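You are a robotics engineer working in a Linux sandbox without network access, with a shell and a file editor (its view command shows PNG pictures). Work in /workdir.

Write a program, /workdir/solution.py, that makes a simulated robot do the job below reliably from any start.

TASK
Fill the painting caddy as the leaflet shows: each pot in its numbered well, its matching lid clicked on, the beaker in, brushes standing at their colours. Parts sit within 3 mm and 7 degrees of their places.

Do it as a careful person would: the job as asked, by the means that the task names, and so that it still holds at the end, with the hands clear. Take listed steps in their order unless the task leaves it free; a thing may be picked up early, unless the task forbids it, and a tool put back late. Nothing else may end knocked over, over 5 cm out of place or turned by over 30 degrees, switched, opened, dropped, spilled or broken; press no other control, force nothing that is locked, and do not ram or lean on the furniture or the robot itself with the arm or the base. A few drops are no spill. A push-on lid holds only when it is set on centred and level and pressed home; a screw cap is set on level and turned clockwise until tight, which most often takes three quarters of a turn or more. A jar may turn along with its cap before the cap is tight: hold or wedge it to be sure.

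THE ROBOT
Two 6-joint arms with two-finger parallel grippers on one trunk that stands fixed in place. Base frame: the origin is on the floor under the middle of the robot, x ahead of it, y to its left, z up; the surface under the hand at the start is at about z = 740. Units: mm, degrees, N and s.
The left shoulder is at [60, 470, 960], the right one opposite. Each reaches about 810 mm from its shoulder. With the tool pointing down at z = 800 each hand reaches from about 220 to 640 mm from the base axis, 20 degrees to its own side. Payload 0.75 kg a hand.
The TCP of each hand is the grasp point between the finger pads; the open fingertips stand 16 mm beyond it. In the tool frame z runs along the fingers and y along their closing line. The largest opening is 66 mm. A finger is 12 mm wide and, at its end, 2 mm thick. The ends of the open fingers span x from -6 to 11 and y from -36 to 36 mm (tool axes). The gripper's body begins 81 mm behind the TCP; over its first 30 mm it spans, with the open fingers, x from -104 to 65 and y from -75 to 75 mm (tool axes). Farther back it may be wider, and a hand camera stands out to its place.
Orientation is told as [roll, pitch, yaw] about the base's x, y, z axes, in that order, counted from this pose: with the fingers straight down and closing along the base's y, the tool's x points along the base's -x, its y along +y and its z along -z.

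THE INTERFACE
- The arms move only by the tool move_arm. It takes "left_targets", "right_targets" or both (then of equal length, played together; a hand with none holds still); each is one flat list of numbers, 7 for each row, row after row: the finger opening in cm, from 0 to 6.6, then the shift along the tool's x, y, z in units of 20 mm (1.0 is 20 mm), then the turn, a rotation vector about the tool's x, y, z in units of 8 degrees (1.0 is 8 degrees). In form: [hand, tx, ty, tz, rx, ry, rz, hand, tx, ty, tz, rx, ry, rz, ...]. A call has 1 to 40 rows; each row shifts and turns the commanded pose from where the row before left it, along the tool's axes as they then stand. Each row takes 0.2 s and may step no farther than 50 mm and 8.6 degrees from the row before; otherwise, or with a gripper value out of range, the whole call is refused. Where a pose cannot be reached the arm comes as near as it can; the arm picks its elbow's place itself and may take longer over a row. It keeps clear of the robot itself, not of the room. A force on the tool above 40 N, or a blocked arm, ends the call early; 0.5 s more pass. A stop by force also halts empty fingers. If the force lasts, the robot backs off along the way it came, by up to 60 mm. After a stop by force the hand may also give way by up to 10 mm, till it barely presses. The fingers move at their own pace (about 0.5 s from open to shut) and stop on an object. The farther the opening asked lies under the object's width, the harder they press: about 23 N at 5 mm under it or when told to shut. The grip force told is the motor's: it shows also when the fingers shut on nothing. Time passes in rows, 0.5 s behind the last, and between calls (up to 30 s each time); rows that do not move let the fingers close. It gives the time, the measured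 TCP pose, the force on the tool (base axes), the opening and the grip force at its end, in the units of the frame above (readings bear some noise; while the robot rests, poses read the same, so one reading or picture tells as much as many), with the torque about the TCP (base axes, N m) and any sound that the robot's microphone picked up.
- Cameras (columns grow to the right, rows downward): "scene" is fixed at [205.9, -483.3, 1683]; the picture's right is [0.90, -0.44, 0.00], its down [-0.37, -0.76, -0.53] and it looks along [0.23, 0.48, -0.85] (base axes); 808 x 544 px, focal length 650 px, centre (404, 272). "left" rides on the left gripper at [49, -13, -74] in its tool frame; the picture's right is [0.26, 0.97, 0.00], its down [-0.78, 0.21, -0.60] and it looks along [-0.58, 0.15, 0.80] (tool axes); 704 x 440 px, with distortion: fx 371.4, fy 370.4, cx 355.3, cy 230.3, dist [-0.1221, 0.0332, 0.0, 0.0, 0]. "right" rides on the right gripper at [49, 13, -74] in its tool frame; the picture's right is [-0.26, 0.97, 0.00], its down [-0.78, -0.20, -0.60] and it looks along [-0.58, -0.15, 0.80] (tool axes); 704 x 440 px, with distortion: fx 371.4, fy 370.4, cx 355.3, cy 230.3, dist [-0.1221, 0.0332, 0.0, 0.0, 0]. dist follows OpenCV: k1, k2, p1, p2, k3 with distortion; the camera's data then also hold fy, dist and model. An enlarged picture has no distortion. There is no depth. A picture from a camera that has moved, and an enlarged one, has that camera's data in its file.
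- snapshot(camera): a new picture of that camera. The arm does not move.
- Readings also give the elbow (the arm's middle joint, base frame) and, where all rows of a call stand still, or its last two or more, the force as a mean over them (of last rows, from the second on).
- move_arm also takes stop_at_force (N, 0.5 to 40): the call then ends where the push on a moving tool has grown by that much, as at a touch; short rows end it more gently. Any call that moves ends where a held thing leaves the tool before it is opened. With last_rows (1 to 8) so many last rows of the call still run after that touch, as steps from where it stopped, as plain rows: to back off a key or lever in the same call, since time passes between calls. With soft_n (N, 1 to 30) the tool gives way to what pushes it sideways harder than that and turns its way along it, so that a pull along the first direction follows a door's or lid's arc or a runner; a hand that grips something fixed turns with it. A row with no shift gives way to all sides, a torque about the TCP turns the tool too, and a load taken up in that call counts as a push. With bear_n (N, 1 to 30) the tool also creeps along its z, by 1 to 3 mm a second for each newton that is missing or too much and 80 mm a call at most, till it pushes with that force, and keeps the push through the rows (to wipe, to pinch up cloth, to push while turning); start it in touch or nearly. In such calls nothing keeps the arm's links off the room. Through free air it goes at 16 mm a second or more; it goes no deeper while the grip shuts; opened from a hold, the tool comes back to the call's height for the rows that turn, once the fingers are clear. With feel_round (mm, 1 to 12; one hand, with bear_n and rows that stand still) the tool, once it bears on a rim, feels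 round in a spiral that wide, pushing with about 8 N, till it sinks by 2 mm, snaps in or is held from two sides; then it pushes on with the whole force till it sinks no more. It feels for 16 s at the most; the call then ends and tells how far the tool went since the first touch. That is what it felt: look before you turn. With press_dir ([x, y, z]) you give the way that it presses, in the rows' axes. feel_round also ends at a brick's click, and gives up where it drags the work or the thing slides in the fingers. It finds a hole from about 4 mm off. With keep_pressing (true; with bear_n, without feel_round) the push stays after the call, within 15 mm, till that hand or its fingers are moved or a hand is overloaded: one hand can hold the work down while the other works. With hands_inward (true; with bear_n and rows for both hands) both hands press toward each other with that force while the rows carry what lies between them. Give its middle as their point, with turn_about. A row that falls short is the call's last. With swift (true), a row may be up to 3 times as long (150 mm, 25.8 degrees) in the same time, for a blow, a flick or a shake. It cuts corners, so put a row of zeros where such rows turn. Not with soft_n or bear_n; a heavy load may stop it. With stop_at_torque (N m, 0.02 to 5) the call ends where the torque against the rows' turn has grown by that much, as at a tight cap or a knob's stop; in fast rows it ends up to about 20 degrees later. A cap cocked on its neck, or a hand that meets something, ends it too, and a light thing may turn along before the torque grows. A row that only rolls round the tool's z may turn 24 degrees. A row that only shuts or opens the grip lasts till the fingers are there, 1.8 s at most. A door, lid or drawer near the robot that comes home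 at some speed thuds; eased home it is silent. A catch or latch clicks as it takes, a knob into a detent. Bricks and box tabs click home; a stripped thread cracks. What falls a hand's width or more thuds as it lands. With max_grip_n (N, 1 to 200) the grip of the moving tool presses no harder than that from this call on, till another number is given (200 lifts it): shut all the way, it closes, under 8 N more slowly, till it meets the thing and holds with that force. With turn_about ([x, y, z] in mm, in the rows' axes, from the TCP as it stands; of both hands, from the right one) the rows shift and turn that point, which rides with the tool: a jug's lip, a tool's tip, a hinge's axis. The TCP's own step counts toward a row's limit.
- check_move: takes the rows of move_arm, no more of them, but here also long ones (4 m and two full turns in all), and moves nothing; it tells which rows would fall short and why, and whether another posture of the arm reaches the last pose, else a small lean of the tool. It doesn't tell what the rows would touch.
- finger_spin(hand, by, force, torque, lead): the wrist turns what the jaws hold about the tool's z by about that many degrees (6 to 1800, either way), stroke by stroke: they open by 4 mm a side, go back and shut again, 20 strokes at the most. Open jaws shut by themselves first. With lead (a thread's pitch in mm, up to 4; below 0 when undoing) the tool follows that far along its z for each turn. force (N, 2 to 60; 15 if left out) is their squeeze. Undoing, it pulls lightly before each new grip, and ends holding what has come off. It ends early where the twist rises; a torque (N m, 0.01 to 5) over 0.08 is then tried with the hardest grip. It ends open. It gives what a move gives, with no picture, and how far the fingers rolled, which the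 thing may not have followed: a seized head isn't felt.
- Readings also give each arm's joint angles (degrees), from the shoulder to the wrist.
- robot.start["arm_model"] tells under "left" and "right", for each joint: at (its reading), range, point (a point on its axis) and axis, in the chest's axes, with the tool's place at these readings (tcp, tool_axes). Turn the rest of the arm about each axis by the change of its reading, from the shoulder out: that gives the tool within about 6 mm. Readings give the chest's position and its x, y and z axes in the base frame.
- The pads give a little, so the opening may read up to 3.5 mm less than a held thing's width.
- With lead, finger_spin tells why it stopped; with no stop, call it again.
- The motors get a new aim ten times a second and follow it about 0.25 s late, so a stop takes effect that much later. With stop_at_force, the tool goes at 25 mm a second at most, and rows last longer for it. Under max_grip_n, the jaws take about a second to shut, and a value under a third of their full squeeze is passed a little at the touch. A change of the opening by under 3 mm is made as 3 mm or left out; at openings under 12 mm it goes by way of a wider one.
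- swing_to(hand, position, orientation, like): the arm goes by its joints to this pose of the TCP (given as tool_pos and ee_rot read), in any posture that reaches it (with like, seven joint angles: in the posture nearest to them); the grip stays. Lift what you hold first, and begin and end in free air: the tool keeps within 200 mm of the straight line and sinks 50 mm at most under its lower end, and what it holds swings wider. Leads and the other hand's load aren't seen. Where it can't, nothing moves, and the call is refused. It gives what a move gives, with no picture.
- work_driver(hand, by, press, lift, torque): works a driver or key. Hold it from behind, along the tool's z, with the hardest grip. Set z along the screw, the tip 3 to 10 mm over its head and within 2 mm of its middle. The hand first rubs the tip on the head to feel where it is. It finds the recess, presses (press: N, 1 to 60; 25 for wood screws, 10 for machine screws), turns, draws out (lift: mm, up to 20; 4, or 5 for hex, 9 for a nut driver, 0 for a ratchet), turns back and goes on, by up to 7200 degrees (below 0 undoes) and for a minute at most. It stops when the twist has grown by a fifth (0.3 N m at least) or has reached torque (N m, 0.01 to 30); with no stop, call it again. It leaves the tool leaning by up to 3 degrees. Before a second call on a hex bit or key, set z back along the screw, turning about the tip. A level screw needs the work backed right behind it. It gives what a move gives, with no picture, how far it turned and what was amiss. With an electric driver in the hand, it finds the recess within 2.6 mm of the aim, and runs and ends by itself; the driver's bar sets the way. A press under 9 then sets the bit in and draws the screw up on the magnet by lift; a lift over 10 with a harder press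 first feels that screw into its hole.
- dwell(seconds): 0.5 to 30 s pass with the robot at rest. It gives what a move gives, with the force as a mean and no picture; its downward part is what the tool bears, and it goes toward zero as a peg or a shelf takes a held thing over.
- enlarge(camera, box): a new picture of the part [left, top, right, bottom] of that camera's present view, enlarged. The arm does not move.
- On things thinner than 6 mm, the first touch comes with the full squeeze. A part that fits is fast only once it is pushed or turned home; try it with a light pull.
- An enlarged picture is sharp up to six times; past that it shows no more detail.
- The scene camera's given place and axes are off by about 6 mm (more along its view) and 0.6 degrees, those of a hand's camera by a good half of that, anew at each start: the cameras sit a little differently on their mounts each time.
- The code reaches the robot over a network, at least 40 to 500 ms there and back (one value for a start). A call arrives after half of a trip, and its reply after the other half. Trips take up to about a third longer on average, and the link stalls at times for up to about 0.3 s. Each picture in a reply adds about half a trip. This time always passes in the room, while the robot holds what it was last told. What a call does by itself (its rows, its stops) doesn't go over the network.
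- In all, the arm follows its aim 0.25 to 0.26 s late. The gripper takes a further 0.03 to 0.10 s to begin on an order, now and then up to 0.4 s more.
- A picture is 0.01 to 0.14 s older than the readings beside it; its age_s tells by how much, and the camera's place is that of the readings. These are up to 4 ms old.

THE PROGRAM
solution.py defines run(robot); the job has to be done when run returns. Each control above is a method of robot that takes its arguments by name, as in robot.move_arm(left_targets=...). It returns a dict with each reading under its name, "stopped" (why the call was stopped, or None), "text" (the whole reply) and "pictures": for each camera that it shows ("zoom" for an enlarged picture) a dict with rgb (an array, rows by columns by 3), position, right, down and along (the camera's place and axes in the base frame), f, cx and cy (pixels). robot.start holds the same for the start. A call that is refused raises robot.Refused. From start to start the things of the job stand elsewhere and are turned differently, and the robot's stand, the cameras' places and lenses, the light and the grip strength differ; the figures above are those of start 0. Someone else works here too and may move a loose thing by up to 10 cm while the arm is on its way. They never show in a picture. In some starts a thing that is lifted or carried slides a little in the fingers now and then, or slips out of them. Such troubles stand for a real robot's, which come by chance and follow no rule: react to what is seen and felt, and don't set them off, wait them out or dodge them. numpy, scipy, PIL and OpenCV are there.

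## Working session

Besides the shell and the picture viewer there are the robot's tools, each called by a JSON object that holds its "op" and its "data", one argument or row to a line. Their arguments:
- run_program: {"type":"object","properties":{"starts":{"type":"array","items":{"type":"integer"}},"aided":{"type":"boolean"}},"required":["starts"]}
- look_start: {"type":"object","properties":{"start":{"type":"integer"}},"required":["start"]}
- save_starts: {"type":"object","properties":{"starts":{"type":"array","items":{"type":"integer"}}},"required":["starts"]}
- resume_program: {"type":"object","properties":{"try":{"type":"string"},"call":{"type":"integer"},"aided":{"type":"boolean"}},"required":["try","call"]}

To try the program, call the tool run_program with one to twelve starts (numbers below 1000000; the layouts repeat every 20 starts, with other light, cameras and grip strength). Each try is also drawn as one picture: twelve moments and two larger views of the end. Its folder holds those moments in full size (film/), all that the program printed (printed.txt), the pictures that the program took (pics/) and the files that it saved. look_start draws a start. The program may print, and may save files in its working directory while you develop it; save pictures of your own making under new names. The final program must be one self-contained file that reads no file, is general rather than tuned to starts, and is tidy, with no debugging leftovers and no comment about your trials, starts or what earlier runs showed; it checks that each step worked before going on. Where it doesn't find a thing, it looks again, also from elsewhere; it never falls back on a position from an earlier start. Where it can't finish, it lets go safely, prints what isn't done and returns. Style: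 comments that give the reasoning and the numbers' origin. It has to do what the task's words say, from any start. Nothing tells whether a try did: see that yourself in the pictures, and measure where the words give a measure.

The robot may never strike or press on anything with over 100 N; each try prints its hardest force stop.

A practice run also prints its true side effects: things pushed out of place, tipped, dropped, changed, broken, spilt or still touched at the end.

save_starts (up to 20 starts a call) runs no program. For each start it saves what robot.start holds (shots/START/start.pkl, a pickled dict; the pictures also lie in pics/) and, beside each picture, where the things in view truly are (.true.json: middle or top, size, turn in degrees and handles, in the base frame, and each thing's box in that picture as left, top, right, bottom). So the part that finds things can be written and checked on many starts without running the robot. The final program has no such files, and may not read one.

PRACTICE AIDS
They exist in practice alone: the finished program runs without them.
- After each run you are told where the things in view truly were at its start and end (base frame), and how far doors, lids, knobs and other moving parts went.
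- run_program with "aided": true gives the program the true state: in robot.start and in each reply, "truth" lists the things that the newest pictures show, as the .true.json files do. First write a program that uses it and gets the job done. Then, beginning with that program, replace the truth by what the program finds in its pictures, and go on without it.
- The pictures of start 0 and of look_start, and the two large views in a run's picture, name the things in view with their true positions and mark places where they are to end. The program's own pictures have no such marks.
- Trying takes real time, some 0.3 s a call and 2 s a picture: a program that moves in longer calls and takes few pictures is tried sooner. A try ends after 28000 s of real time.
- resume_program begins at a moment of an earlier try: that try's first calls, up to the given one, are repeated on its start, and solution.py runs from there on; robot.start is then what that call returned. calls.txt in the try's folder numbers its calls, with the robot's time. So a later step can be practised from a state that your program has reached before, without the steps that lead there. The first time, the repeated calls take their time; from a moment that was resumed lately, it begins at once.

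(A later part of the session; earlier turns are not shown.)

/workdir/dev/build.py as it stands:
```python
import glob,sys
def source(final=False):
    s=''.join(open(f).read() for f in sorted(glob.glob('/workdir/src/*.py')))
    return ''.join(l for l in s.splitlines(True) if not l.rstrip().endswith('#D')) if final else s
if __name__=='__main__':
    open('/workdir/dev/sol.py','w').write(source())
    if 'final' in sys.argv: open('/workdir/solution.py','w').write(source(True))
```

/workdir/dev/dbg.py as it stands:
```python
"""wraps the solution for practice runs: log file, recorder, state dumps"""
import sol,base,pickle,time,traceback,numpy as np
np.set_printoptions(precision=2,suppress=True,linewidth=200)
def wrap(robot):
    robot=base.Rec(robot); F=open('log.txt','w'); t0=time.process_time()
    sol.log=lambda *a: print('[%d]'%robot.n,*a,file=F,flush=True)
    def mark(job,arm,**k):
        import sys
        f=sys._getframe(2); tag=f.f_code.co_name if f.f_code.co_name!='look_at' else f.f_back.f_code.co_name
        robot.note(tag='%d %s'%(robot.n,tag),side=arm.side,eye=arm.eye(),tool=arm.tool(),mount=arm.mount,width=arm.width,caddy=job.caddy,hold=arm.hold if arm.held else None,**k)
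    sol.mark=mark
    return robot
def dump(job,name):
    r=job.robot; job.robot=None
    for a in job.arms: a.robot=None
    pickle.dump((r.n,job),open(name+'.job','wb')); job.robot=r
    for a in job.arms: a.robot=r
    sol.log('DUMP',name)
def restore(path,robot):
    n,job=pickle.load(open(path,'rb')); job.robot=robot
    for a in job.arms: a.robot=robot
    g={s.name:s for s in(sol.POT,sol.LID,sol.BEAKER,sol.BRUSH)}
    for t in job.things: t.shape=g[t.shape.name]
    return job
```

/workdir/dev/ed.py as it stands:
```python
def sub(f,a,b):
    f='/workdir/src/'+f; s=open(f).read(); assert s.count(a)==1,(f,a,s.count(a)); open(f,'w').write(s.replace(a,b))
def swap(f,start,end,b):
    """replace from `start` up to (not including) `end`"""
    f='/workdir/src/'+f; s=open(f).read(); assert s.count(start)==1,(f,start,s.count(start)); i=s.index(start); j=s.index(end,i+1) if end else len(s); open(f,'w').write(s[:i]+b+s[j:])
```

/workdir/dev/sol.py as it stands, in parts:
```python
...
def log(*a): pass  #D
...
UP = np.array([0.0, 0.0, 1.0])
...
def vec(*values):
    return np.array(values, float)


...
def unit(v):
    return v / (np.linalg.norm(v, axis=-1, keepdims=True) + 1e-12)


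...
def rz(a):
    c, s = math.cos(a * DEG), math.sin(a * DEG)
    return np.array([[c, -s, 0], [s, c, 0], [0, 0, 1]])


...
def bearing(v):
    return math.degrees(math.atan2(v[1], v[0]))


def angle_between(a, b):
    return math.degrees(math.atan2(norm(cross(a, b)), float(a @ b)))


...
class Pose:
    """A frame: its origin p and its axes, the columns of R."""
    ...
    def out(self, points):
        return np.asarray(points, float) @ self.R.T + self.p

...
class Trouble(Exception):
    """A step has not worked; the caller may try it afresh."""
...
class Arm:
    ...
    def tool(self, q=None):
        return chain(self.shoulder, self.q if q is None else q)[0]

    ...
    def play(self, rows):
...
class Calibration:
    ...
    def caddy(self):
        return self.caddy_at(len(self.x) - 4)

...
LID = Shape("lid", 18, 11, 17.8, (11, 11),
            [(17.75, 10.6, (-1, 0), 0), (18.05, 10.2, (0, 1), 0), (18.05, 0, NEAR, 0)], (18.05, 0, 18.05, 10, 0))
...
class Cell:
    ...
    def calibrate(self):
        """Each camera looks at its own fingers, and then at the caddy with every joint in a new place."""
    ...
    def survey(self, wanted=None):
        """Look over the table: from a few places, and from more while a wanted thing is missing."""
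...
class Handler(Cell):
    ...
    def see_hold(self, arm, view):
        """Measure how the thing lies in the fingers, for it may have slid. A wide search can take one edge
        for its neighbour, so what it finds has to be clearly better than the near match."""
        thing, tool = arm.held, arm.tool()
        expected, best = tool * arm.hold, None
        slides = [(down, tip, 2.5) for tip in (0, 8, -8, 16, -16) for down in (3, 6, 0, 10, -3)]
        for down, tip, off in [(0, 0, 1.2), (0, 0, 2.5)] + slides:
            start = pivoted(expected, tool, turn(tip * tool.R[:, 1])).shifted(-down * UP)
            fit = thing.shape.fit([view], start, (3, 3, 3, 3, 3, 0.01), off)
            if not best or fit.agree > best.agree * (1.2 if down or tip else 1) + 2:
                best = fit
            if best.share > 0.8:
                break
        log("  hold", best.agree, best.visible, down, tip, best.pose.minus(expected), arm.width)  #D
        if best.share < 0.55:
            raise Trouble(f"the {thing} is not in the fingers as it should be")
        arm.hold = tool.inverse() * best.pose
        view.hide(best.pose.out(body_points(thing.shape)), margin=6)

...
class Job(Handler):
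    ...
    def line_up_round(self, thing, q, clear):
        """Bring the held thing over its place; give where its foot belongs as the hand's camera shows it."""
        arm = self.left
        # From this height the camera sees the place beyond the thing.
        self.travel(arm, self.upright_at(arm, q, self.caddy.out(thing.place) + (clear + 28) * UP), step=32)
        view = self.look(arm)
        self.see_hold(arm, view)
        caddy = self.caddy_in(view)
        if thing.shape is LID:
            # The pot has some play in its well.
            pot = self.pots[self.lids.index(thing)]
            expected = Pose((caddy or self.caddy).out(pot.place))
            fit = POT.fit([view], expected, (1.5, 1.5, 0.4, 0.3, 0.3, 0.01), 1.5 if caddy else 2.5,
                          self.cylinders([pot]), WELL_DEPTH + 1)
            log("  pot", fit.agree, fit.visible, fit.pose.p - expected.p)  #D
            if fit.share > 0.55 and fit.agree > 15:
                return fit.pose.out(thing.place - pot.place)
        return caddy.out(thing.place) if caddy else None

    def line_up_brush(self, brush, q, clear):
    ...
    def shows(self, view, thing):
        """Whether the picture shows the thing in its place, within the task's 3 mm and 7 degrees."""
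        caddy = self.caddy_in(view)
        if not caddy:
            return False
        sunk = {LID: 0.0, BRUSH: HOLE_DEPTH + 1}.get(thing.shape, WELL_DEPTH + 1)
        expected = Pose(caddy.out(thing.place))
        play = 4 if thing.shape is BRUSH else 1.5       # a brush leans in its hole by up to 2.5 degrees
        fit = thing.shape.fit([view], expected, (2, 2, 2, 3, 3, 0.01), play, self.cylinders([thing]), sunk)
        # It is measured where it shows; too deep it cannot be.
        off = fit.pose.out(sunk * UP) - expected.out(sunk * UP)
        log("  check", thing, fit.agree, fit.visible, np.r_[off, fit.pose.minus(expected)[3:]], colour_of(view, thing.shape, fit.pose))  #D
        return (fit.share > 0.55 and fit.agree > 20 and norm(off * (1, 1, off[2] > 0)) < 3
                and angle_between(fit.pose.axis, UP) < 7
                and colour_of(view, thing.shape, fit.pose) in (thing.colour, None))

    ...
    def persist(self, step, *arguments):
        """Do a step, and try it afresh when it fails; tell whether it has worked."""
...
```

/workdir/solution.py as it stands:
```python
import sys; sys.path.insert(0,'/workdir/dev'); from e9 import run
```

```bash
cd /workdir/dev; cat > e15.py <<'E'
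import dbg,sol,traceback,time
from sol import *
def run(robot):
    robot=dbg.wrap(robot)
    class J(Job):
        def push_home(s,arm,q,place,depth):
            T={t['name']:t for t in (lambda t:t['things'] if isinstance(t,dict) else t)(s.robot.snapshot(camera='left')['truth'])}
            th=arm.held; name=[n for n in T if n.startswith(th.colour) and 'pot' in n and 'lid' not in n]
            c=T.get('painting caddy')
            if c and name:
                t=T[name[0]]; W=Pose((*c['centre'][:2],740),rz(c['yaw'])).out(th.place); tool=arm.tool()
                b=rz(-bearing(tool.axis))
                sol.log('TRUE',th.colour,round(angle_between(tool.axis,-UP)),'true',b@(vec(*t['centre'])-18*UP-W-(depth+3)*UP),'believed',b@(tool.out(arm.hold.p)-place-(depth+3)*UP),'tilt',t['tilt'],c['yaw'],c['centre'])
            return super().push_home(arm,q,place,depth)
    try:
        job=J(robot); job.calibrate(); job.caddy_home=job.caddy; job.survey()
        for p in job.pots: job.persist(job.fit_in,p)
    except Exception: sol.log('FAILED',traceback.format_exc())
E
sed -i 's/if best.share < 0.55:\n            raise Trouble(f"the {thing} is not in the fingers/X/' ../src/80_job.py
python3 - <<'E'
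from ed import *
sub('../src/80_job.py','''        if best.share < 0.55:
            raise Trouble(f"the {thing} is not in the fingers''','''        if best.share < 0.45:       # before the white leaflet a pot's far rim, a quarter of its outline, is lost
            raise Trouble(f"the {thing} is not in the fingers''')
E
python3 build.py; echo "import sys; sys.path.insert(0,'/workdir/dev'); from e15 import run" > ../solution.py; grep -n "0.45" ../src/80_job.py
```

```text
241:        if best.share < 0.45:       # before the white leaflet a pot's far rim, a quarter of its outline, is lost
```

{"op": "run_program", "data": {
  "starts": [3030,3046,3034,3023,3009,3017],
  "aided": true
}}

```text
start 3030: the program ran to its end; ended at 475 s after 321 calls; force stops 0; side effects: none; picture: runs/037_start3030/film.png
truly, at the start (base frame, mm): painting caddy middle [628.0, 90.0, 764.0], turned -91.0 degrees; yellow paint pot middle [545.0, 383.0, 758.0], turned -77.0 degrees; orange paint pot middle [443.0, 460.0, 758.0], turned -118.0 degrees; red paint pot middle [580.0, 527.0, 758.0], turned -34.0 degrees; pink paint pot middle [449.0, 217.0, 758.0], turned -127.0 degrees; purple paint pot middle [343.0, 469.0, 758.0], turned -132.0 degrees; blue paint pot middle [618.0, 450.0, 758.0], turned -84.0 degrees; green paint pot middle [450.0, 368.0, 758.0], turned -143.0 degrees; black paint pot middle [492.0, 307.0, 758.0], turned -74.0 degrees; rinse beaker middle [766.0, 301.0, 775.0], turned -98.0 degrees; teal class brush middle [560.0, -314.0, 756.0], turned -121.0 degrees; white class brush middle [538.0, -352.0, 756.0], turned -121.0 degrees; orange class brush middle [583.0, -276.0, 756.0], turned -121.0 degrees; yellow pot lid middle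 [503.0, -56.0, 745.0], turned -71.0 degrees; orange pot lid middle [679.0, -111.0, 745.0], turned -83.0 degrees; red pot lid middle [328.0, -35.0, 745.0], turned -84.0 degrees
truly, at the end (base frame, mm): painting caddy middle [605.0, 101.0, 764.0], turned -104.0 degrees; yellow paint pot middle [676.0, 216.0, 774.0], turned -90.0 degrees; orange paint pot middle [663.0, 161.0, 774.0], turned -93.0 degrees; red paint pot middle [649.0, 107.0, 774.0], turned -57.0 degrees; pink paint pot middle [636.0, 52.0, 774.0], turned -130.0 degrees; blue paint pot middle [596.0, 177.0, 774.0], turned -95.0 degrees; green paint pot middle [583.0, 123.0, 774.0], turned -148.0 degrees; black paint pot middle [570.0, 68.0, 774.0], turned -107.0 degrees; rinse beaker middle [766.0, 301.0, 775.0], turned -98.0 degrees; teal class brush middle [560.0, -314.0, 756.0], turned -121.0 degrees; white class brush middle [538.0, -352.0, 756.0], turned -121.0 degrees; orange class brush middle [583.0, -276.0, 756.0], turned -121.0 degrees; yellow pot lid middle [406.0, 18.0, 745.0], turned -60.0 degrees; orange pot lid middle [679.0, -111.0, 745.0], turned -83.0 degrees; red pot lid middle [328.0, -35.0, 745.0], turned -84.0 degrees; pink pot lid middle [554.0, -184.0, 745.0], turned -99.0 degrees

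start 3046: the program ran to its end; ended at 335 s after 274 calls; force stops 0; side effects: none; picture: runs/037_start3046/film.png
truly, at the start (base frame, mm): painting caddy middle [607.0, 103.0, 764.0], turned -100.0 degrees; yellow paint pot middle [561.0, 396.0, 758.0], turned -81.0 degrees; orange paint pot middle [407.0, 358.0, 758.0], turned -96.0 degrees; red paint pot middle [632.0, 527.0, 758.0], turned -57.0 degrees; pink paint pot middle [355.0, 243.0, 758.0], turned -136.0 degrees; purple paint pot middle [399.0, 478.0, 758.0], turned -78.0 degrees; blue paint pot middle [541.0, 494.0, 758.0], turned -26.0 degrees; green paint pot middle [340.0, 341.0, 758.0], turned -147.0 degrees; black paint pot middle [441.0, 294.0, 758.0], turned -118.0 degrees; rinse beaker middle [768.0, 297.0, 775.0], turned -105.0 degrees; teal class brush middle [683.0, -337.0, 756.0], turned -87.0 degrees; white class brush middle [685.0, -381.0, 756.0], turned -87.0 degrees; orange class brush middle [680.0, -292.0, 756.0], turned -87.0 degrees; yellow pot lid middle [535.0, -213.0, 745.0], turned -94.0 degrees; orange pot lid middle [657.0, -109.0, 745.0], turned -67.0 degrees; red pot lid middle [391.0, -22.0, 745.0], turned -55.0 degrees
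truly, at the end (base frame, mm): painting caddy middle [607.0, 103.0, 764.0], turned -100.0 degrees; yellow paint pot middle [670.0, 222.0, 774.0], turned -95.0 degrees; orange paint pot middle [662.0, 167.0, 774.0], turned -91.0 degrees; red paint pot middle [652.0, 111.0, 774.0], turned -79.0 degrees; pink paint pot middle [642.0, 56.0, 774.0], turned -119.0 degrees; blue paint pot middle [594.0, 179.0, 774.0], turned -43.0 degrees; green paint pot middle [585.0, 123.0, 774.0], turned -170.0 degrees; black paint pot middle [575.0, 68.0, 774.0], turned -146.0 degrees; rinse beaker middle [768.0, 297.0, 775.0], turned -105.0 degrees; teal class brush middle [683.0, -337.0, 756.0], turned -87.0 degrees; white class brush middle [685.0, -381.0, 756.0], turned -87.0 degrees; orange class brush middle [680.0, -292.0, 756.0], turned -87.0 degrees; yellow pot lid middle [535.0, -213.0, 745.0], turned -94.0 degrees; orange pot lid middle [657.0, -109.0, 745.0], turned -67.0 degrees; red pot lid middle [391.0, -22.0, 745.0], turned -55.0 degrees; pink pot lid middle [598.0, -229.0, 745.0], turned -113.0 degrees

start 3034: the program ran to its end; ended at 383 s after 309 calls; force stops 0; side effects: none; picture: runs/037_start3034/film.png
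truly, at the start (base frame, mm): painting caddy middle [598.0, 105.0, 764.0], turned -100.0 degrees; yellow paint pot middle [644.0, 426.0, 758.0], turned -58.0 degrees; orange paint pot middle [373.0, 335.0, 758.0], turned -138.0 degrees; red paint pot middle [524.0, 512.0, 758.0], turned -20.0 degrees; pink paint pot middle [402.0, 206.0, 758.0], turned -116.0 degrees; purple paint pot middle [416.0, 471.0, 758.0], turned -127.0 degrees; blue paint pot middle [584.0, 474.0, 758.0], turned -62.0 degrees; green paint pot middle [521.0, 441.0, 758.0], turned -90.0 degrees; black paint pot middle [475.0, 328.0, 758.0], turned -109.0 degrees; rinse beaker middle [600.0, 332.0, 775.0], turned -101.0 degrees; teal class brush middle [538.0, -349.0, 756.0], turned -90.0 degrees; white class brush middle [538.0, -393.0, 756.0], turned -90.0 degrees; orange class brush middle [538.0, -304.0, 756.0], turned -90.0 degrees; yellow pot lid middle [518.0, -184.0, 745.0], turned -92.0 degrees; orange pot lid middle [691.0, -120.0, 745.0], turned -93.0 degrees; red pot lid middle [362.0, -39.0, 745.0], turned -64.0 degrees
truly, at the end (base frame, mm): painting caddy middle [598.0, 105.0, 764.0], turned -100.0 degrees; yellow paint pot middle [661.0, 224.0, 774.0], turned -61.0 degrees; orange paint pot middle [651.0, 169.0, 774.0], turned -126.0 degrees; red paint pot middle [642.0, 113.0, 774.0], turned -41.0 degrees; pink paint pot middle [632.0, 59.0, 774.0], turned -100.0 degrees; purple paint pot middle [594.0, 235.0, 774.0], turned -150.0 degrees; blue paint pot middle [584.0, 181.0, 774.0], turned -76.0 degrees; green paint pot middle [575.0, 125.0, 774.0], turned -136.0 degrees; black paint pot middle [566.0, 70.0, 774.0], turned -143.0 degrees; rinse beaker middle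 [600.0, 332.0, 775.0], turned -101.0 degrees; teal class brush middle [538.0, -349.0, 756.0], turned -90.0 degrees; white class brush middle [538.0, -393.0, 756.0], turned -90.0 degrees; orange class brush middle [538.0, -304.0, 756.0], turned -90.0 degrees; yellow pot lid middle [518.0, -184.0, 745.0], turned -92.0 degrees; orange pot lid middle [691.0, -120.0, 745.0], turned -93.0 degrees; red pot lid middle [362.0, -39.0, 745.0], turned -64.0 degrees

start 3023: the program ran to its end; ended at 377 s after 282 calls; force stops 0; side effects: none; picture: runs/037_start3023/film.png
truly, at the start (base frame, mm): painting caddy middle [615.0, 108.0, 764.0], turned -85.0 degrees; yellow paint pot middle [407.0, 297.0, 758.0], turned -109.0 degrees; orange paint pot middle [400.0, 462.0, 758.0], turned -108.0 degrees; red paint pot middle [630.0, 518.0, 758.0], turned -79.0 degrees; pink paint pot middle [340.0, 280.0, 758.0], turned -156.0 degrees; purple paint pot middle [487.0, 511.0, 758.0], turned -103.0 degrees; blue paint pot middle [570.0, 439.0, 758.0], turned -41.0 degrees; green paint pot middle [431.0, 367.0, 758.0], turned -127.0 degrees; black paint pot middle [566.0, 359.0, 758.0], turned -80.0 degrees; rinse beaker middle [649.0, 346.0, 775.0], turned -94.0 degrees; teal class brush middle [508.0, -324.0, 756.0], turned -67.0 degrees; white class brush middle [525.0, -365.0, 756.0], turned -67.0 degrees; orange class brush middle [491.0, -283.0, 756.0], turned -67.0 degrees; yellow pot lid middle [517.0, -203.0, 745.0], turned -96.0 degrees; orange pot lid middle [663.0, -106.0, 745.0], turned -98.0 degrees; red pot lid middle [420.0, -87.0, 745.0], turned -100.0 degrees
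truly, at the end (base frame, mm): painting caddy middle [595.0, 103.0, 764.0], turned -93.0 degrees; orange paint pot middle [641.0, 172.0, 774.0], turned -149.0 degrees; red paint pot middle [639.0, 116.0, 774.0], turned -129.0 degrees; pink paint pot middle [635.0, 60.0, 774.0], turned -173.0 degrees; blue paint pot middle [573.0, 176.0, 774.0], turned -52.0 degrees; green paint pot middle [571.0, 120.0, 774.0], turned -160.0 degrees; black paint pot middle [568.0, 64.0, 774.0], turned -122.0 degrees; rinse beaker middle [649.0, 346.0, 775.0], turned -94.0 degrees; teal class brush middle [508.0, -324.0, 756.0], turned -67.0 degrees; white class brush middle [525.0, -365.0, 756.0], turned -67.0 degrees; orange class brush middle [491.0, -283.0, 756.0], turned -67.0 degrees; yellow pot lid middle [517.0, -203.0, 745.0], turned -96.0 degrees; orange pot lid middle [663.0, -106.0, 745.0], turned -98.0 degrees; red pot lid middle [420.0, -87.0, 745.0], turned -100.0 degrees; pink pot lid middle [605.0, -183.0, 745.0], turned -97.0 degrees; purple pot lid middle [707.0, -198.0, 745.0], turned -71.0 degrees
A step has not worked: the blue pot is no longer before the fingers.

start 3009: the program ran to its end; ended at 357 s after 262 calls; force stops 0; side effects: none; picture: runs/037_start3009/film.png
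truly, at the start (base frame, mm): painting caddy middle [575.0, 106.0, 764.0], turned -114.0 degrees; yellow paint pot middle [621.0, 428.0, 758.0], turned -60.0 degrees; orange paint pot middle [410.0, 390.0, 758.0], turned -71.0 degrees; red paint pot middle [631.0, 534.0, 758.0], turned -43.0 degrees; pink paint pot middle [369.0, 211.0, 758.0], turned -153.0 degrees; purple paint pot middle [526.0, 569.0, 758.0], turned -89.0 degrees; blue paint pot middle [544.0, 457.0, 758.0], turned -59.0 degrees; green paint pot middle [426.0, 334.0, 758.0], turned -109.0 degrees; black paint pot middle [573.0, 362.0, 758.0], turned -60.0 degrees; rinse beaker middle [696.0, 393.0, 775.0], turned -99.0 degrees; teal class brush middle [483.0, -338.0, 756.0], turned -99.0 degrees; white class brush middle [477.0, -381.0, 756.0], turned -99.0 degrees; orange class brush middle [490.0, -293.0, 756.0], turned -99.0 degrees; yellow pot lid middle [532.0, -193.0, 745.0], turned -83.0 degrees; orange pot lid middle [670.0, -123.0, 745.0], turned -78.0 degrees; red pot lid middle [417.0, -119.0, 745.0], turned -121.0 degrees
truly, at the end (base frame, mm): painting caddy middle [575.0, 106.0, 764.0], turned -114.0 degrees; yellow paint pot middle [666.0, 205.0, 774.0], turned -79.0 degrees; orange paint pot middle [643.0, 154.0, 774.0], turned -86.0 degrees; red paint pot middle [620.0, 103.0, 774.0], turned -67.0 degrees; pink paint pot middle [598.0, 52.0, 774.0], turned -151.0 degrees; purple paint pot middle [604.0, 233.0, 774.0], turned -124.0 degrees; blue paint pot middle [581.0, 182.0, 774.0], turned -92.0 degrees; green paint pot middle [559.0, 130.0, 774.0], turned -105.0 degrees; black paint pot middle [535.0, 79.0, 774.0], turned -72.0 degrees; rinse beaker middle [696.0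, 393.0, 775.0], turned -99.0 degrees; teal class brush middle [483.0, -338.0, 756.0], turned -99.0 degrees; white class brush middle [477.0, -381.0, 756.0], turned -99.0 degrees; orange class brush middle [490.0, -293.0, 756.0], turned -99.0 degrees; yellow pot lid middle [532.0, -193.0, 745.0], turned -83.0 degrees; orange pot lid middle [670.0, -123.0, 745.0], turned -78.0 degrees; red pot lid middle [417.0, -119.0, 745.0], turned -121.0 degrees
A step has not worked: the blue pot is no longer before the fingers.

start 3017: the program ran to its end; ended at 353 s after 240 calls; force stops 0; side effects: none; picture: runs/037_start3017/film.png
truly, at the start (base frame, mm): painting caddy middle [577.0, 86.0, 764.0], turned -87.0 degrees; yellow paint pot middle [557.0, 388.0, 758.0], turned -51.0 degrees; orange paint pot middle [432.0, 444.0, 758.0], turned -76.0 degrees; red paint pot middle [595.0, 538.0, 758.0], turned -18.0 degrees; pink paint pot middle [389.0, 277.0, 758.0], turned -138.0 degrees; purple paint pot middle [466.0, 508.0, 758.0], turned -79.0 degrees; blue paint pot middle [534.0, 462.0, 758.0], turned -72.0 degrees; green paint pot middle [455.0, 349.0, 758.0], turned -114.0 degrees; black paint pot middle [452.0, 236.0, 758.0], turned -108.0 degrees; rinse beaker middle [761.0, 356.0, 775.0], turned -63.0 degrees; teal class brush middle [558.0, -319.0, 756.0], turned -90.0 degrees; white class brush middle [557.0, -363.0, 756.0], turned -90.0 degrees; orange class brush middle [558.0, -274.0, 756.0], turned -90.0 degrees; yellow pot lid middle [514.0, -210.0, 745.0], turned -96.0 degrees; orange pot lid middle [674.0, -130.0, 745.0], turned -86.0 degrees; red pot lid middle [401.0, -128.0, 745.0], turned -106.0 degrees
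truly, at the end (base frame, mm): painting caddy middle [577.0, 86.0, 764.0], turned -86.0 degrees; yellow paint pot middle [611.0, 217.0, 774.0], turned -67.0 degrees; orange paint pot middle [615.0, 161.0, 774.0], turned -116.0 degrees; red paint pot middle [619.0, 105.0, 774.0], turned -74.0 degrees; pink paint pot middle [622.0, 49.0, 774.0], turned -155.0 degrees; purple paint pot middle [544.0, 213.0, 774.0], turned -112.0 degrees; blue paint pot middle [547.0, 157.0, 774.0], turned -104.0 degrees; green paint pot middle [551.0, 101.0, 774.0], turned -136.0 degrees; black paint pot middle [554.0, 45.0, 774.0], turned -117.0 degrees; rinse beaker middle [761.0, 356.0, 775.0], turned -63.0 degrees; teal class brush middle [558.0, -319.0, 756.0], turned -90.0 degrees; white class brush middle [557.0, -363.0, 756.0], turned -90.0 degrees; orange class brush middle [558.0, -274.0, 756.0], turned -90.0 degrees; yellow pot lid middle [514.0, -210.0, 745.0], turned -96.0 degrees; orange pot lid middle [674.0, -130.0, 745.0], turned -86.0 degrees; red pot lid middle [401.0, -128.0, 745.0], turned -106.0 degrees
```

```bash
cd /workdir/runs; grep -h -A1 "TRUE" 037_*/log.txt | grep -v '^--' | paste - - | sed 's/\[[0-9]*\] //g; s/  */ /g' | cut -c1-170; grep -h FAILED -A8 037_*/log.txt
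```

```text
TRUE yellow 32 true [ 1.78 -0.17 3. ] believed [ 1.29 -0.23 2.63] tilt 1 -114.0 [575.0, 106.0, 764.0]	 pushed 1 [-0.71 -0.08 -3.47] [-8.7 3.7 3.4] 30.5 False
TRUE orange 30 true [ 1.51 0.03 -1. ] believed [ 0.29 0.17 -0.38] tilt 0 -114.0 [575.0, 106.0, 764.0]	 pushed 1 [ 1.06 -0.53 5.25] [-1.3 1.8 10.3] 30.5 False
TRUE orange 30 true [ 0.56 1.79 -2. ] believed [-0.36 1.54 -1.18] tilt 0 -114.0 [575.0, 106.0, 764.0]	 pushed 1 [ 0.54 -0.42 5.37] [-14.9 9.2 7.7] 30.5 False
TRUE red 36 true [-0.02 0.48 -1. ] believed [-0.33 0.37 -0.66] tilt 0 -114.0 [575.0, 106.0, 764.0]	 pushed 1 [ 0.01 -0.26 -0.56] [-12.3 7.8 2.5] 30.5 False
TRUE pink 40 true [1.73 0.86 0. ] believed [0.64 0.28 0.04] tilt 1 -114.0 [575.0, 106.0, 764.0]	 pushed 1 [-1.27 0.47 -2.29] [-9. 5.3 3.2] 30.5 False
TRUE purple 20 true [ 0.83 -0.2 1. ] believed [0.22 0.4 0.53] tilt 0 -114.0 [575.0, 106.0, 764.0]	 pushed 1 [-0.66 -0.26 -1.93] [-0.5 -0.5 3.5] 30.5 False
TRUE blue 20 true [ 0.19 -1.44 -1. ] believed [-0.16 -0.5 -0.72] tilt 0 -114.0 [575.0, 106.0, 764.0]	 pushed 1 [-0.61 -0.25 -1.61] [ 2.3 -1.2 2.1] 30.5 False
TRUE green 16 true [ 0.63 -1.04 1. ] believed [ 0.26 -0.46 0.69] tilt 1 -114.0 [575.0, 106.0, 764.0]	 pushed 1 [-0.6 -0.01 -1.62] [-10.9 6.4 1. ] 30.5 False
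TRUE black 23 true [ 0.44 -0.93 -1. ] believed [ 0.2 -0.08 -0.31] tilt 0 -114.0 [575.0, 106.0, 764.0]	 pushed 1 [-0.58 0.05 -2.8 ] [-6. 4. 3.4] 30.5 False
TRUE yellow 20 true [-0.63 0.79 0. ] believed [0.16 0.46 0.03] tilt 0 -87.0 [577.0, 86.0, 764.0]	 pushed 1 [-0.49 0.92 -1.96] [-9.6 4.4 2.7] 30.6 False
TRUE orange 28 true [-0.06 -0.19 -1. ] believed [ 0.15 -0.03 -0.61] tilt 0 -87.0 [577.0, 86.0, 764.0]	 pushed 1 [ 1.2 -0.28 5.7 ] [-13.1 6.5 6.5] 30.6 False
TRUE red 32 true [1.48 0.32 0. ] believed [ 0.61 0.31 -0.1 ] tilt 0 -86.0 [577.0, 86.0, 764.0]	 pushed 1 [-0.59 0.85 -1.45] [-0.9 1.6 2.7] 30.6 False
TRUE pink 40 true [ 1.61 0.42 -1. ] believed [ 0.58 0.19 -0.38] tilt 0 -86.0 [577.0, 86.0, 764.0]	 pushed 1 [ 1.06 -0.53 5.52] [-5.4 4. 10.4] 30.6 False
TRUE purple 13 true [-0.16 2.29 -1. ] believed [-0.98 0.68 -1.29] tilt 0 -86.0 [577.0, 86.0, 764.0]	 pushed 1 [-0.91 -0.22 -0.97] [-9.4 4.3 1.9] 30.6 False
TRUE blue 20 true [0.81 0.51 0. ] believed [ 0.49 -0.13 0.49] tilt 0 -86.0 [577.0, 86.0, 764.0]	 pushed 1 [-0.57 0.06 -1.11] [1.4 1. 2.7] 30.6 False
TRUE green 22 true [ 0.92 0.53 -2. ] believed [ 0.41 -0.13 -0.93] tilt 0 -86.0 [577.0, 86.0, 764.0]	 pushed 1 [-0.59 0.68 -2.02] [-1.1 0.9 2. ] 30.6 False
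TRUE black 31 true [-0.4 0.61 -1. ] believed [-0.38 0.22 -0.11] tilt 0 -86.0 [577.0, 86.0, 764.0]	 pushed 1 [-1.65 2.05 -3.77] [-6.6 6.7 2.7] 30.1 False
TRUE yellow 24 true [-0.73 0.11 0. ] believed [-0.24 -0.03 0.61] tilt 0 -93.0 [595.0, 103.0, 764.0]	 pushed 1 [-0.42 0.11 -0.58] [ 2. -1.2 2.7] 30.5 False
TRUE orange 32 true [-0.04 -1. -1. ] believed [-0.35 -0.31 -0.76] tilt 0 -93.0 [595.0, 103.0, 764.0]	 pushed 1 [ 1.57 -0.65 5.07] [-9.1 5.4 7.7] 30.5 False
TRUE red 32 true [-0.01 0.31 -1. ] believed [-1.5 0.06 -1.93] tilt 0 -93.0 [595.0, 103.0, 764.0]	 pushed 1 [-0.73 0.63 -0.72] [-12.5 6.6 2. ] 30.5 False
TRUE pink 40 true [ 1.39 0.36 -2. ] believed [ 0.17 -0.15 -0.95] tilt 0 -93.0 [595.0, 103.0, 764.0]	 pushed 1 [-1.09 0.57 -3.82] [-9.3 6.4 3.4] 30.5 False
TRUE purple 14 true [ 1.22 0.37 -1. ] believed [-0.25 0.31 -0.58] tilt 0 -93.0 [595.0, 103.0, 764.0]	 pushed 1 [-0.79 0.2 0.43] [-5.3 2.1 2.6] 30.8 False
TRUE blue 16 true [1.02 0.67 0. ] believed [ 0.29 -0.47 -0.01] tilt 0 -93.0 [595.0, 103.0, 764.0]	 pushed 1 [ 0.38 -0.25 0.72] [ 1.6 -0.3 3. ] 30.5 False
TRUE green 31 true [ 0.34 -0.12 -1. ] believed [-0.32 -0.13 -0.35] tilt 0 -93.0 [595.0, 103.0, 764.0]	 pushed 1 [-0.22 0.46 -1.21] [-7.8 4.5 2.8] 30.5 False
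TRUE black 30 true [ 1.19 -0.77 0. ] believed [ 0.73 -0.6 0.02] tilt 0 -93.0 [595.0, 103.0, 764.0]	 pushed 1 [ 0.31 0.55 -1.05] [ 2.4 -0.2 1.6] 30.5 False
TRUE yellow 36 true [-1.03 0.61 -1. ] believed [ 0.35 0.15 -0.18] tilt 1 -104.0 [605.0, 101.0, 764.0]	 pushed 1 [-1. 0.48 -2.78] [ 0.1 -0.1 2.7] 30.6 False
TRUE orange 36 true [-0.23 0.26 0. ] believed [ 0.34 -0.18 0.74] tilt 0 -104.0 [605.0, 101.0, 764.0]	 pushed 1 [-0.52 0.67 -0.85] [ 1.6 -1.1 3.3] 30.6 False
TRUE red 40 true [ 0.2 0.71 -1. ] believed [ 0.16 0.43 -0.61] tilt 0 -104.0 [605.0, 101.0, 764.0]	 pushed 1 [-0.83 0.57 -1.7 ] [-1.1 0.8 2.6] 30.6 False
TRUE pink 50 true [ 1.21 -0.67 0. ] believed [-0.27 -0.49 -0.34] tilt 0 -104.0 [605.0, 101.0, 764.0]	 pushed 1 [ 2.13 -2.94 7.05] [-8.4 7.8 7.2] 30.6 False
TRUE pink 49 true [ 0.89 0.26 -1. ] believed [ 0.09 -0.09 0.32] tilt 1 -104.0 [605.0, 101.0, 764.0]	 pushed 1 [ 0.9 -1.73 6.84] [-3.8 2. 8.2] 30.6 False
TRUE pink 55 true [-0.89 -0.6 0. ] believed [ 0.34 -0.53 0.19] tilt 3 -104.0 [605.0, 101.0, 764.0]	 pushed 1 [ 0.31 0.77 -0.63] [-3.36 3.92 5.68] 30.6 False
TRUE purple 16 true [-2.18 0.73 0. ] believed [-0.27 0.51 0.46] tilt 0 -104.0 [605.0, 101.0, 764.0]	 pushed 1 [-0.48 0.23 -1.43] [1.9 0.7 2.8] 30.6 False
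TRUE blue 22 true [-0.15 -0.19 1. ] believed [ 0.68 -0.53 0.59] tilt 0 -104.0 [605.0, 101.0, 764.0]	 pushed 1 [-0.38 0.11 -0.3 ] [ 0.9 -0.6 2.9] 30.6 False
TRUE green 30 true [-0.67 -0.03 0. ] believed [-0.27 -0.22 0.34] tilt 1 -104.0 [605.0, 101.0, 764.0]	 pushed 1 [-0.44 -0.1 -1.65] [-4.9 3.2 1.9] 30.4 False
TRUE black 30 true [ 0.33 -0.36 0. ] believed [0.44 0.07 0.63] tilt 0 -104.0 [605.0, 101.0, 764.0]	 pushed 1 [ 0.13 0.34 -0.67] [-5.7 5. 1.4] 30.4 False
TRUE yellow 31 true [-0.64 -0. 0. ] believed [0.15 0.31 0.29] tilt 0 -100.0 [598.0, 105.0, 764.0]	 pushed 1 [-0.29 0.33 -3.62] [ 1.6 -0.5 2.9] 30.3 False
TRUE orange 42 true [0.06 0.41 0. ] believed [0.21 0.58 0.09] tilt 0 -100.0 [598.0, 105.0, 764.0]	 pushed 1 [-0.49 0.88 -2.59] [-2. 1.6 3.6] 30.6 False
TRUE red 40 true [-0.01 -0.48 0. ] believed [0.48 0. 0.69] tilt 0 -100.0 [598.0, 105.0, 764.0]	 pushed 1 [-0.2 0.18 -3.69] [ 2.1 -1.9 2.6] 30.3 False
TRUE pink 42 true [ 1.95 -0.67 6. ] believed [ 1.26 -0.29 4.87] tilt 1 -100.0 [598.0, 105.0, 764.0]	 pushed 1 [ 1.81 -0.7 6.46] [-17.4 14.9 6.5] 30.3 False
TRUE pink 42 true [ 0.66 -0.09 -1. ] believed [-0.14 0.1 -1.04] tilt 0 -100.0 [598.0, 105.0, 764.0]	 pushed 1 [ 2.11 -0.7 6.72] [-11.8 8.9 8.8] 30.3 False
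TRUE pink 42 true [-0.28 -0.44 -1. ] believed [-0.15 -0.03 -0.66] tilt 0 -100.0 [598.0, 105.0, 764.0]	 pushed 1 [ 0.57 -0.26 5.06] [-15. 11.7 8.7] 30.3 False
TRUE pink 42 true [ 1.37 -1.95 1. ] believed [ 0.66 -1.83 0.83] tilt 0 -100.0 [598.0, 105.0, 764.0]	 pushed 1 [-1.33 0.69 -2.68] [ 2.6 -3.8 2.9] 30.3 False
TRUE purple 18 true [1.07 0.97 0. ] believed [1.39 0.9 0.81] tilt 0 -100.0 [598.0, 105.0, 764.0]	 pushed 1 [ 0.56 -0.1 4.9 ] [ 1.4 0.1 11.2] 30.6 False
TRUE blue 22 true [-0.79 -0.6 0. ] believed [-0.37 0.07 0.11] tilt 0 -100.0 [598.0, 105.0, 764.0]	 pushed 1 [ 0.45 -0.58 1.45] [-7.3 3. 2.1] 30.3 False
TRUE green 22 true [ 0.09 -0.31 -1. ] believed [-0.55 0.03 -0.57] tilt 0 -100.0 [598.0, 105.0, 764.0]	 pushed 1 [-0.71 0.64 -1.23] [-1.3 1.8 2.9] 30.3 False
TRUE black 28 true [ 0.42 0.38 -1. ] believed [-0.56 0.23 -0.5 ] tilt 0 -100.0 [598.0, 105.0, 764.0]	 pushed 1 [-0.63 1.17 -1.33] [ 3.6 -2.4 3.3] 30.3 False
TRUE yellow 34 true [ 0.3 0.37 -1. ] believed [-0.08 0.18 -0.69] tilt 1 -100.0 [607.0, 103.0, 764.0]	 pushed 1 [-0.58 -0.39 0.49] [ 2.1 -1.4 2.2] 30.4 False
TRUE orange 36 true [0.06 0.41 0. ] believed [ 0.28 -0.02 0.09] tilt 0 -100.0 [607.0, 103.0, 764.0]	 pushed 1 [-0.48 0.41 -1.43] [-6.9 3.9 2.7] 30.4 False
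TRUE red 38 true [ 0.95 -0.22 1. ] believed [ 0.19 -0.29 0.64] tilt 0 -100.0 [607.0, 103.0, 764.0]	 pushed 1 [ 0.07 -0.09 1.05] [-5.1 2.5 4.3] 30.4 False
TRUE pink 42 true [ 0.65 -0.11 -2. ] believed [-0.95 -1.08 -1.67] tilt 0 -100.0 [607.0, 103.0, 764.0]	 pushed 1 [ 2.17 -0.85 6.72] [-2.3 0.1 8. ] 30.4 False
TRUE pink 42 true [ 0.65 -0.11 -1. ] believed [-0.16 0.19 -0.72] tilt 0 -100.0 [607.0, 103.0, 764.0]	 pushed 1 [-0.68 0.24 -0.1 ] [-4.5 3.8 2.5] 30.4 False
TRUE purple 18 true [ 0.18 0.54 -1. ] believed [ 0.2 0. -1.09] tilt 0 -100.0 [607.0, 103.0, 764.0]	 pushed 1 [-0.58 -0.14 -0.16] [-1.9 1.2 2.3] 30.4 False
TRUE blue 22 true [ 0.19 -0.39 0. ] believed [-0.22 -0.17 -0.27] tilt 1 -100.0 [607.0, 103.0, 764.0]	 pushed 1 [-0.19 0.34 -0.74] [-0.8 1.2 3.3] 30.4 False
TRUE green 26 true [ 0.08 -0.31 -1. ] believed [ 0.29 0.03 -0.12] tilt 0 -100.0 [607.0, 103.0, 764.0]	 pushed 1 [ 0.36 0.52 -1.28] [-10.3 5.9 1. ] 30.4 False
TRUE black 32 true [1.83 0.56 0. ] believed [0.21 0.77 0.65] tilt 0 -100.0 [607.0, 103.0, 764.0]	 pushed 1 [ 0.64 -0.79 5.27] [-0.2 2. 12. ] 30.4 False
```

```bash
cd /workdir/dev; python3 - <<'E'
from ed import *
sub('../src/90_job.py','''        return caddy.out(thing.place) if caddy else None
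''','''        if not caddy:
            return None
        # The soft arm gives way outward when its load touches the rim: from the near side that leads into
        # the well, on the far side it jams. So the aim is short by most of the millimetre of play.
        place = caddy.out(thing.place)
        return place - (0 if thing.shape is LID else 0.8) * unit((place - arm.shoulder) * (1, 1, 0))
''')
E
python3 build.py; grep -n "WELL_RADIUS\|WELL_DEPTH =" ../src/40_caddy.py; sed -n 1,40p ../src/40_caddy.py
cat > e15.py <<'E'
import dbg,sol,traceback,time
from sol import *
def run(robot):
    robot=dbg.wrap(robot)
    try:
        job=Job(robot); job.calibrate(); job.caddy_home=job.caddy; job.survey()
        for p in job.pots+[job.beaker]: job.persist(job.fit_in,p)
    except Exception: sol.log('FAILED',traceback.format_exc())
E
```

```text
13:WELL_RADIUS, BEAKER_WELL_RADIUS, HOLE_RADIUS, DOT_RADIUS = 16.5, 24.5, 4.8, 6.9
38:        circle(well, WELL_RADIUS, 0.85, 1.25, 28)
39:    circle(BEAKER_WELL, BEAKER_WELL_RADIUS, 0.9, 1.25, 40)

# ---------------------------------------------------------------- the caddy
# Its frame lies on the table under its middle: x runs from well 1 to well 4, y from the row 5-8 to the
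# row 1-4. All sizes were measured in enlarged pictures.

PLATE = vec(160, 75, 30)                    # half length, half width, height
BLOCK_LOW, BLOCK_HIGH = vec(72, 22, 30), vec(160, 70, 48)
WELLS = [vec(-128 + 56 * i, y, PLATE[2]) for y in (42, -26) for i in range(4)]
BEAKER_WELL = vec(116, -30, PLATE[2])
HOLES = [vec(86 + 30 * i, 52, BLOCK_HIGH[2]) for i in range(3)]
DOTS = [hole - (0, 19, 0) for hole in HOLES]
WELL_DEPTH, HOLE_DEPTH = 14.0, 32.0        # as felt
WELL_RADIUS, BEAKER_WELL_RADIUS, HOLE_RADIUS, DOT_RADIUS = 16.5, 24.5, 4.8, 6.9


def caddy_edges(eye):
    """The caddy's edges as seen from `eye`, in its frame: points, tangents, and which are painted dots."""
    points, tangents, dots = [], [], []

    def circle(centre, radius, chamfer, depth, n):
        # The dark inside begins at the chamfer's lower edge, unless its upper edge hides that.
        out = ring(n)
        upper = centre + (radius + chamfer) * out
        hides = ((eye - upper) * out).sum(1) * depth > (eye - upper)[:, 2] * chamfer
        points.append(np.where(hides[:, None], upper, centre + radius * out - depth * UP))
        tangents.append(cross(UP, out))
        dots.extend([depth == 0] * n)

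    def border(corners, z):
        for a, b in zip(corners, corners[1:]):
            a, b = vec(*a, z), vec(*b, z)
            n = int(norm(b - a) / 5)
            points.append(a + (np.arange(n)[:, None] + 0.5) / n * (b - a))
            tangents.append(np.tile(unit(b - a), (n, 1)))
            dots.extend([False] * n)

    for well in WELLS:
        circle(well, WELL_RADIUS, 0.85, 1.25, 28)
    circle(BEAKER_WELL, BEAKER_WELL_RADIUS, 0.9, 1.25, 40)
    for hole, dot in zip(HOLES, DOTS):
```

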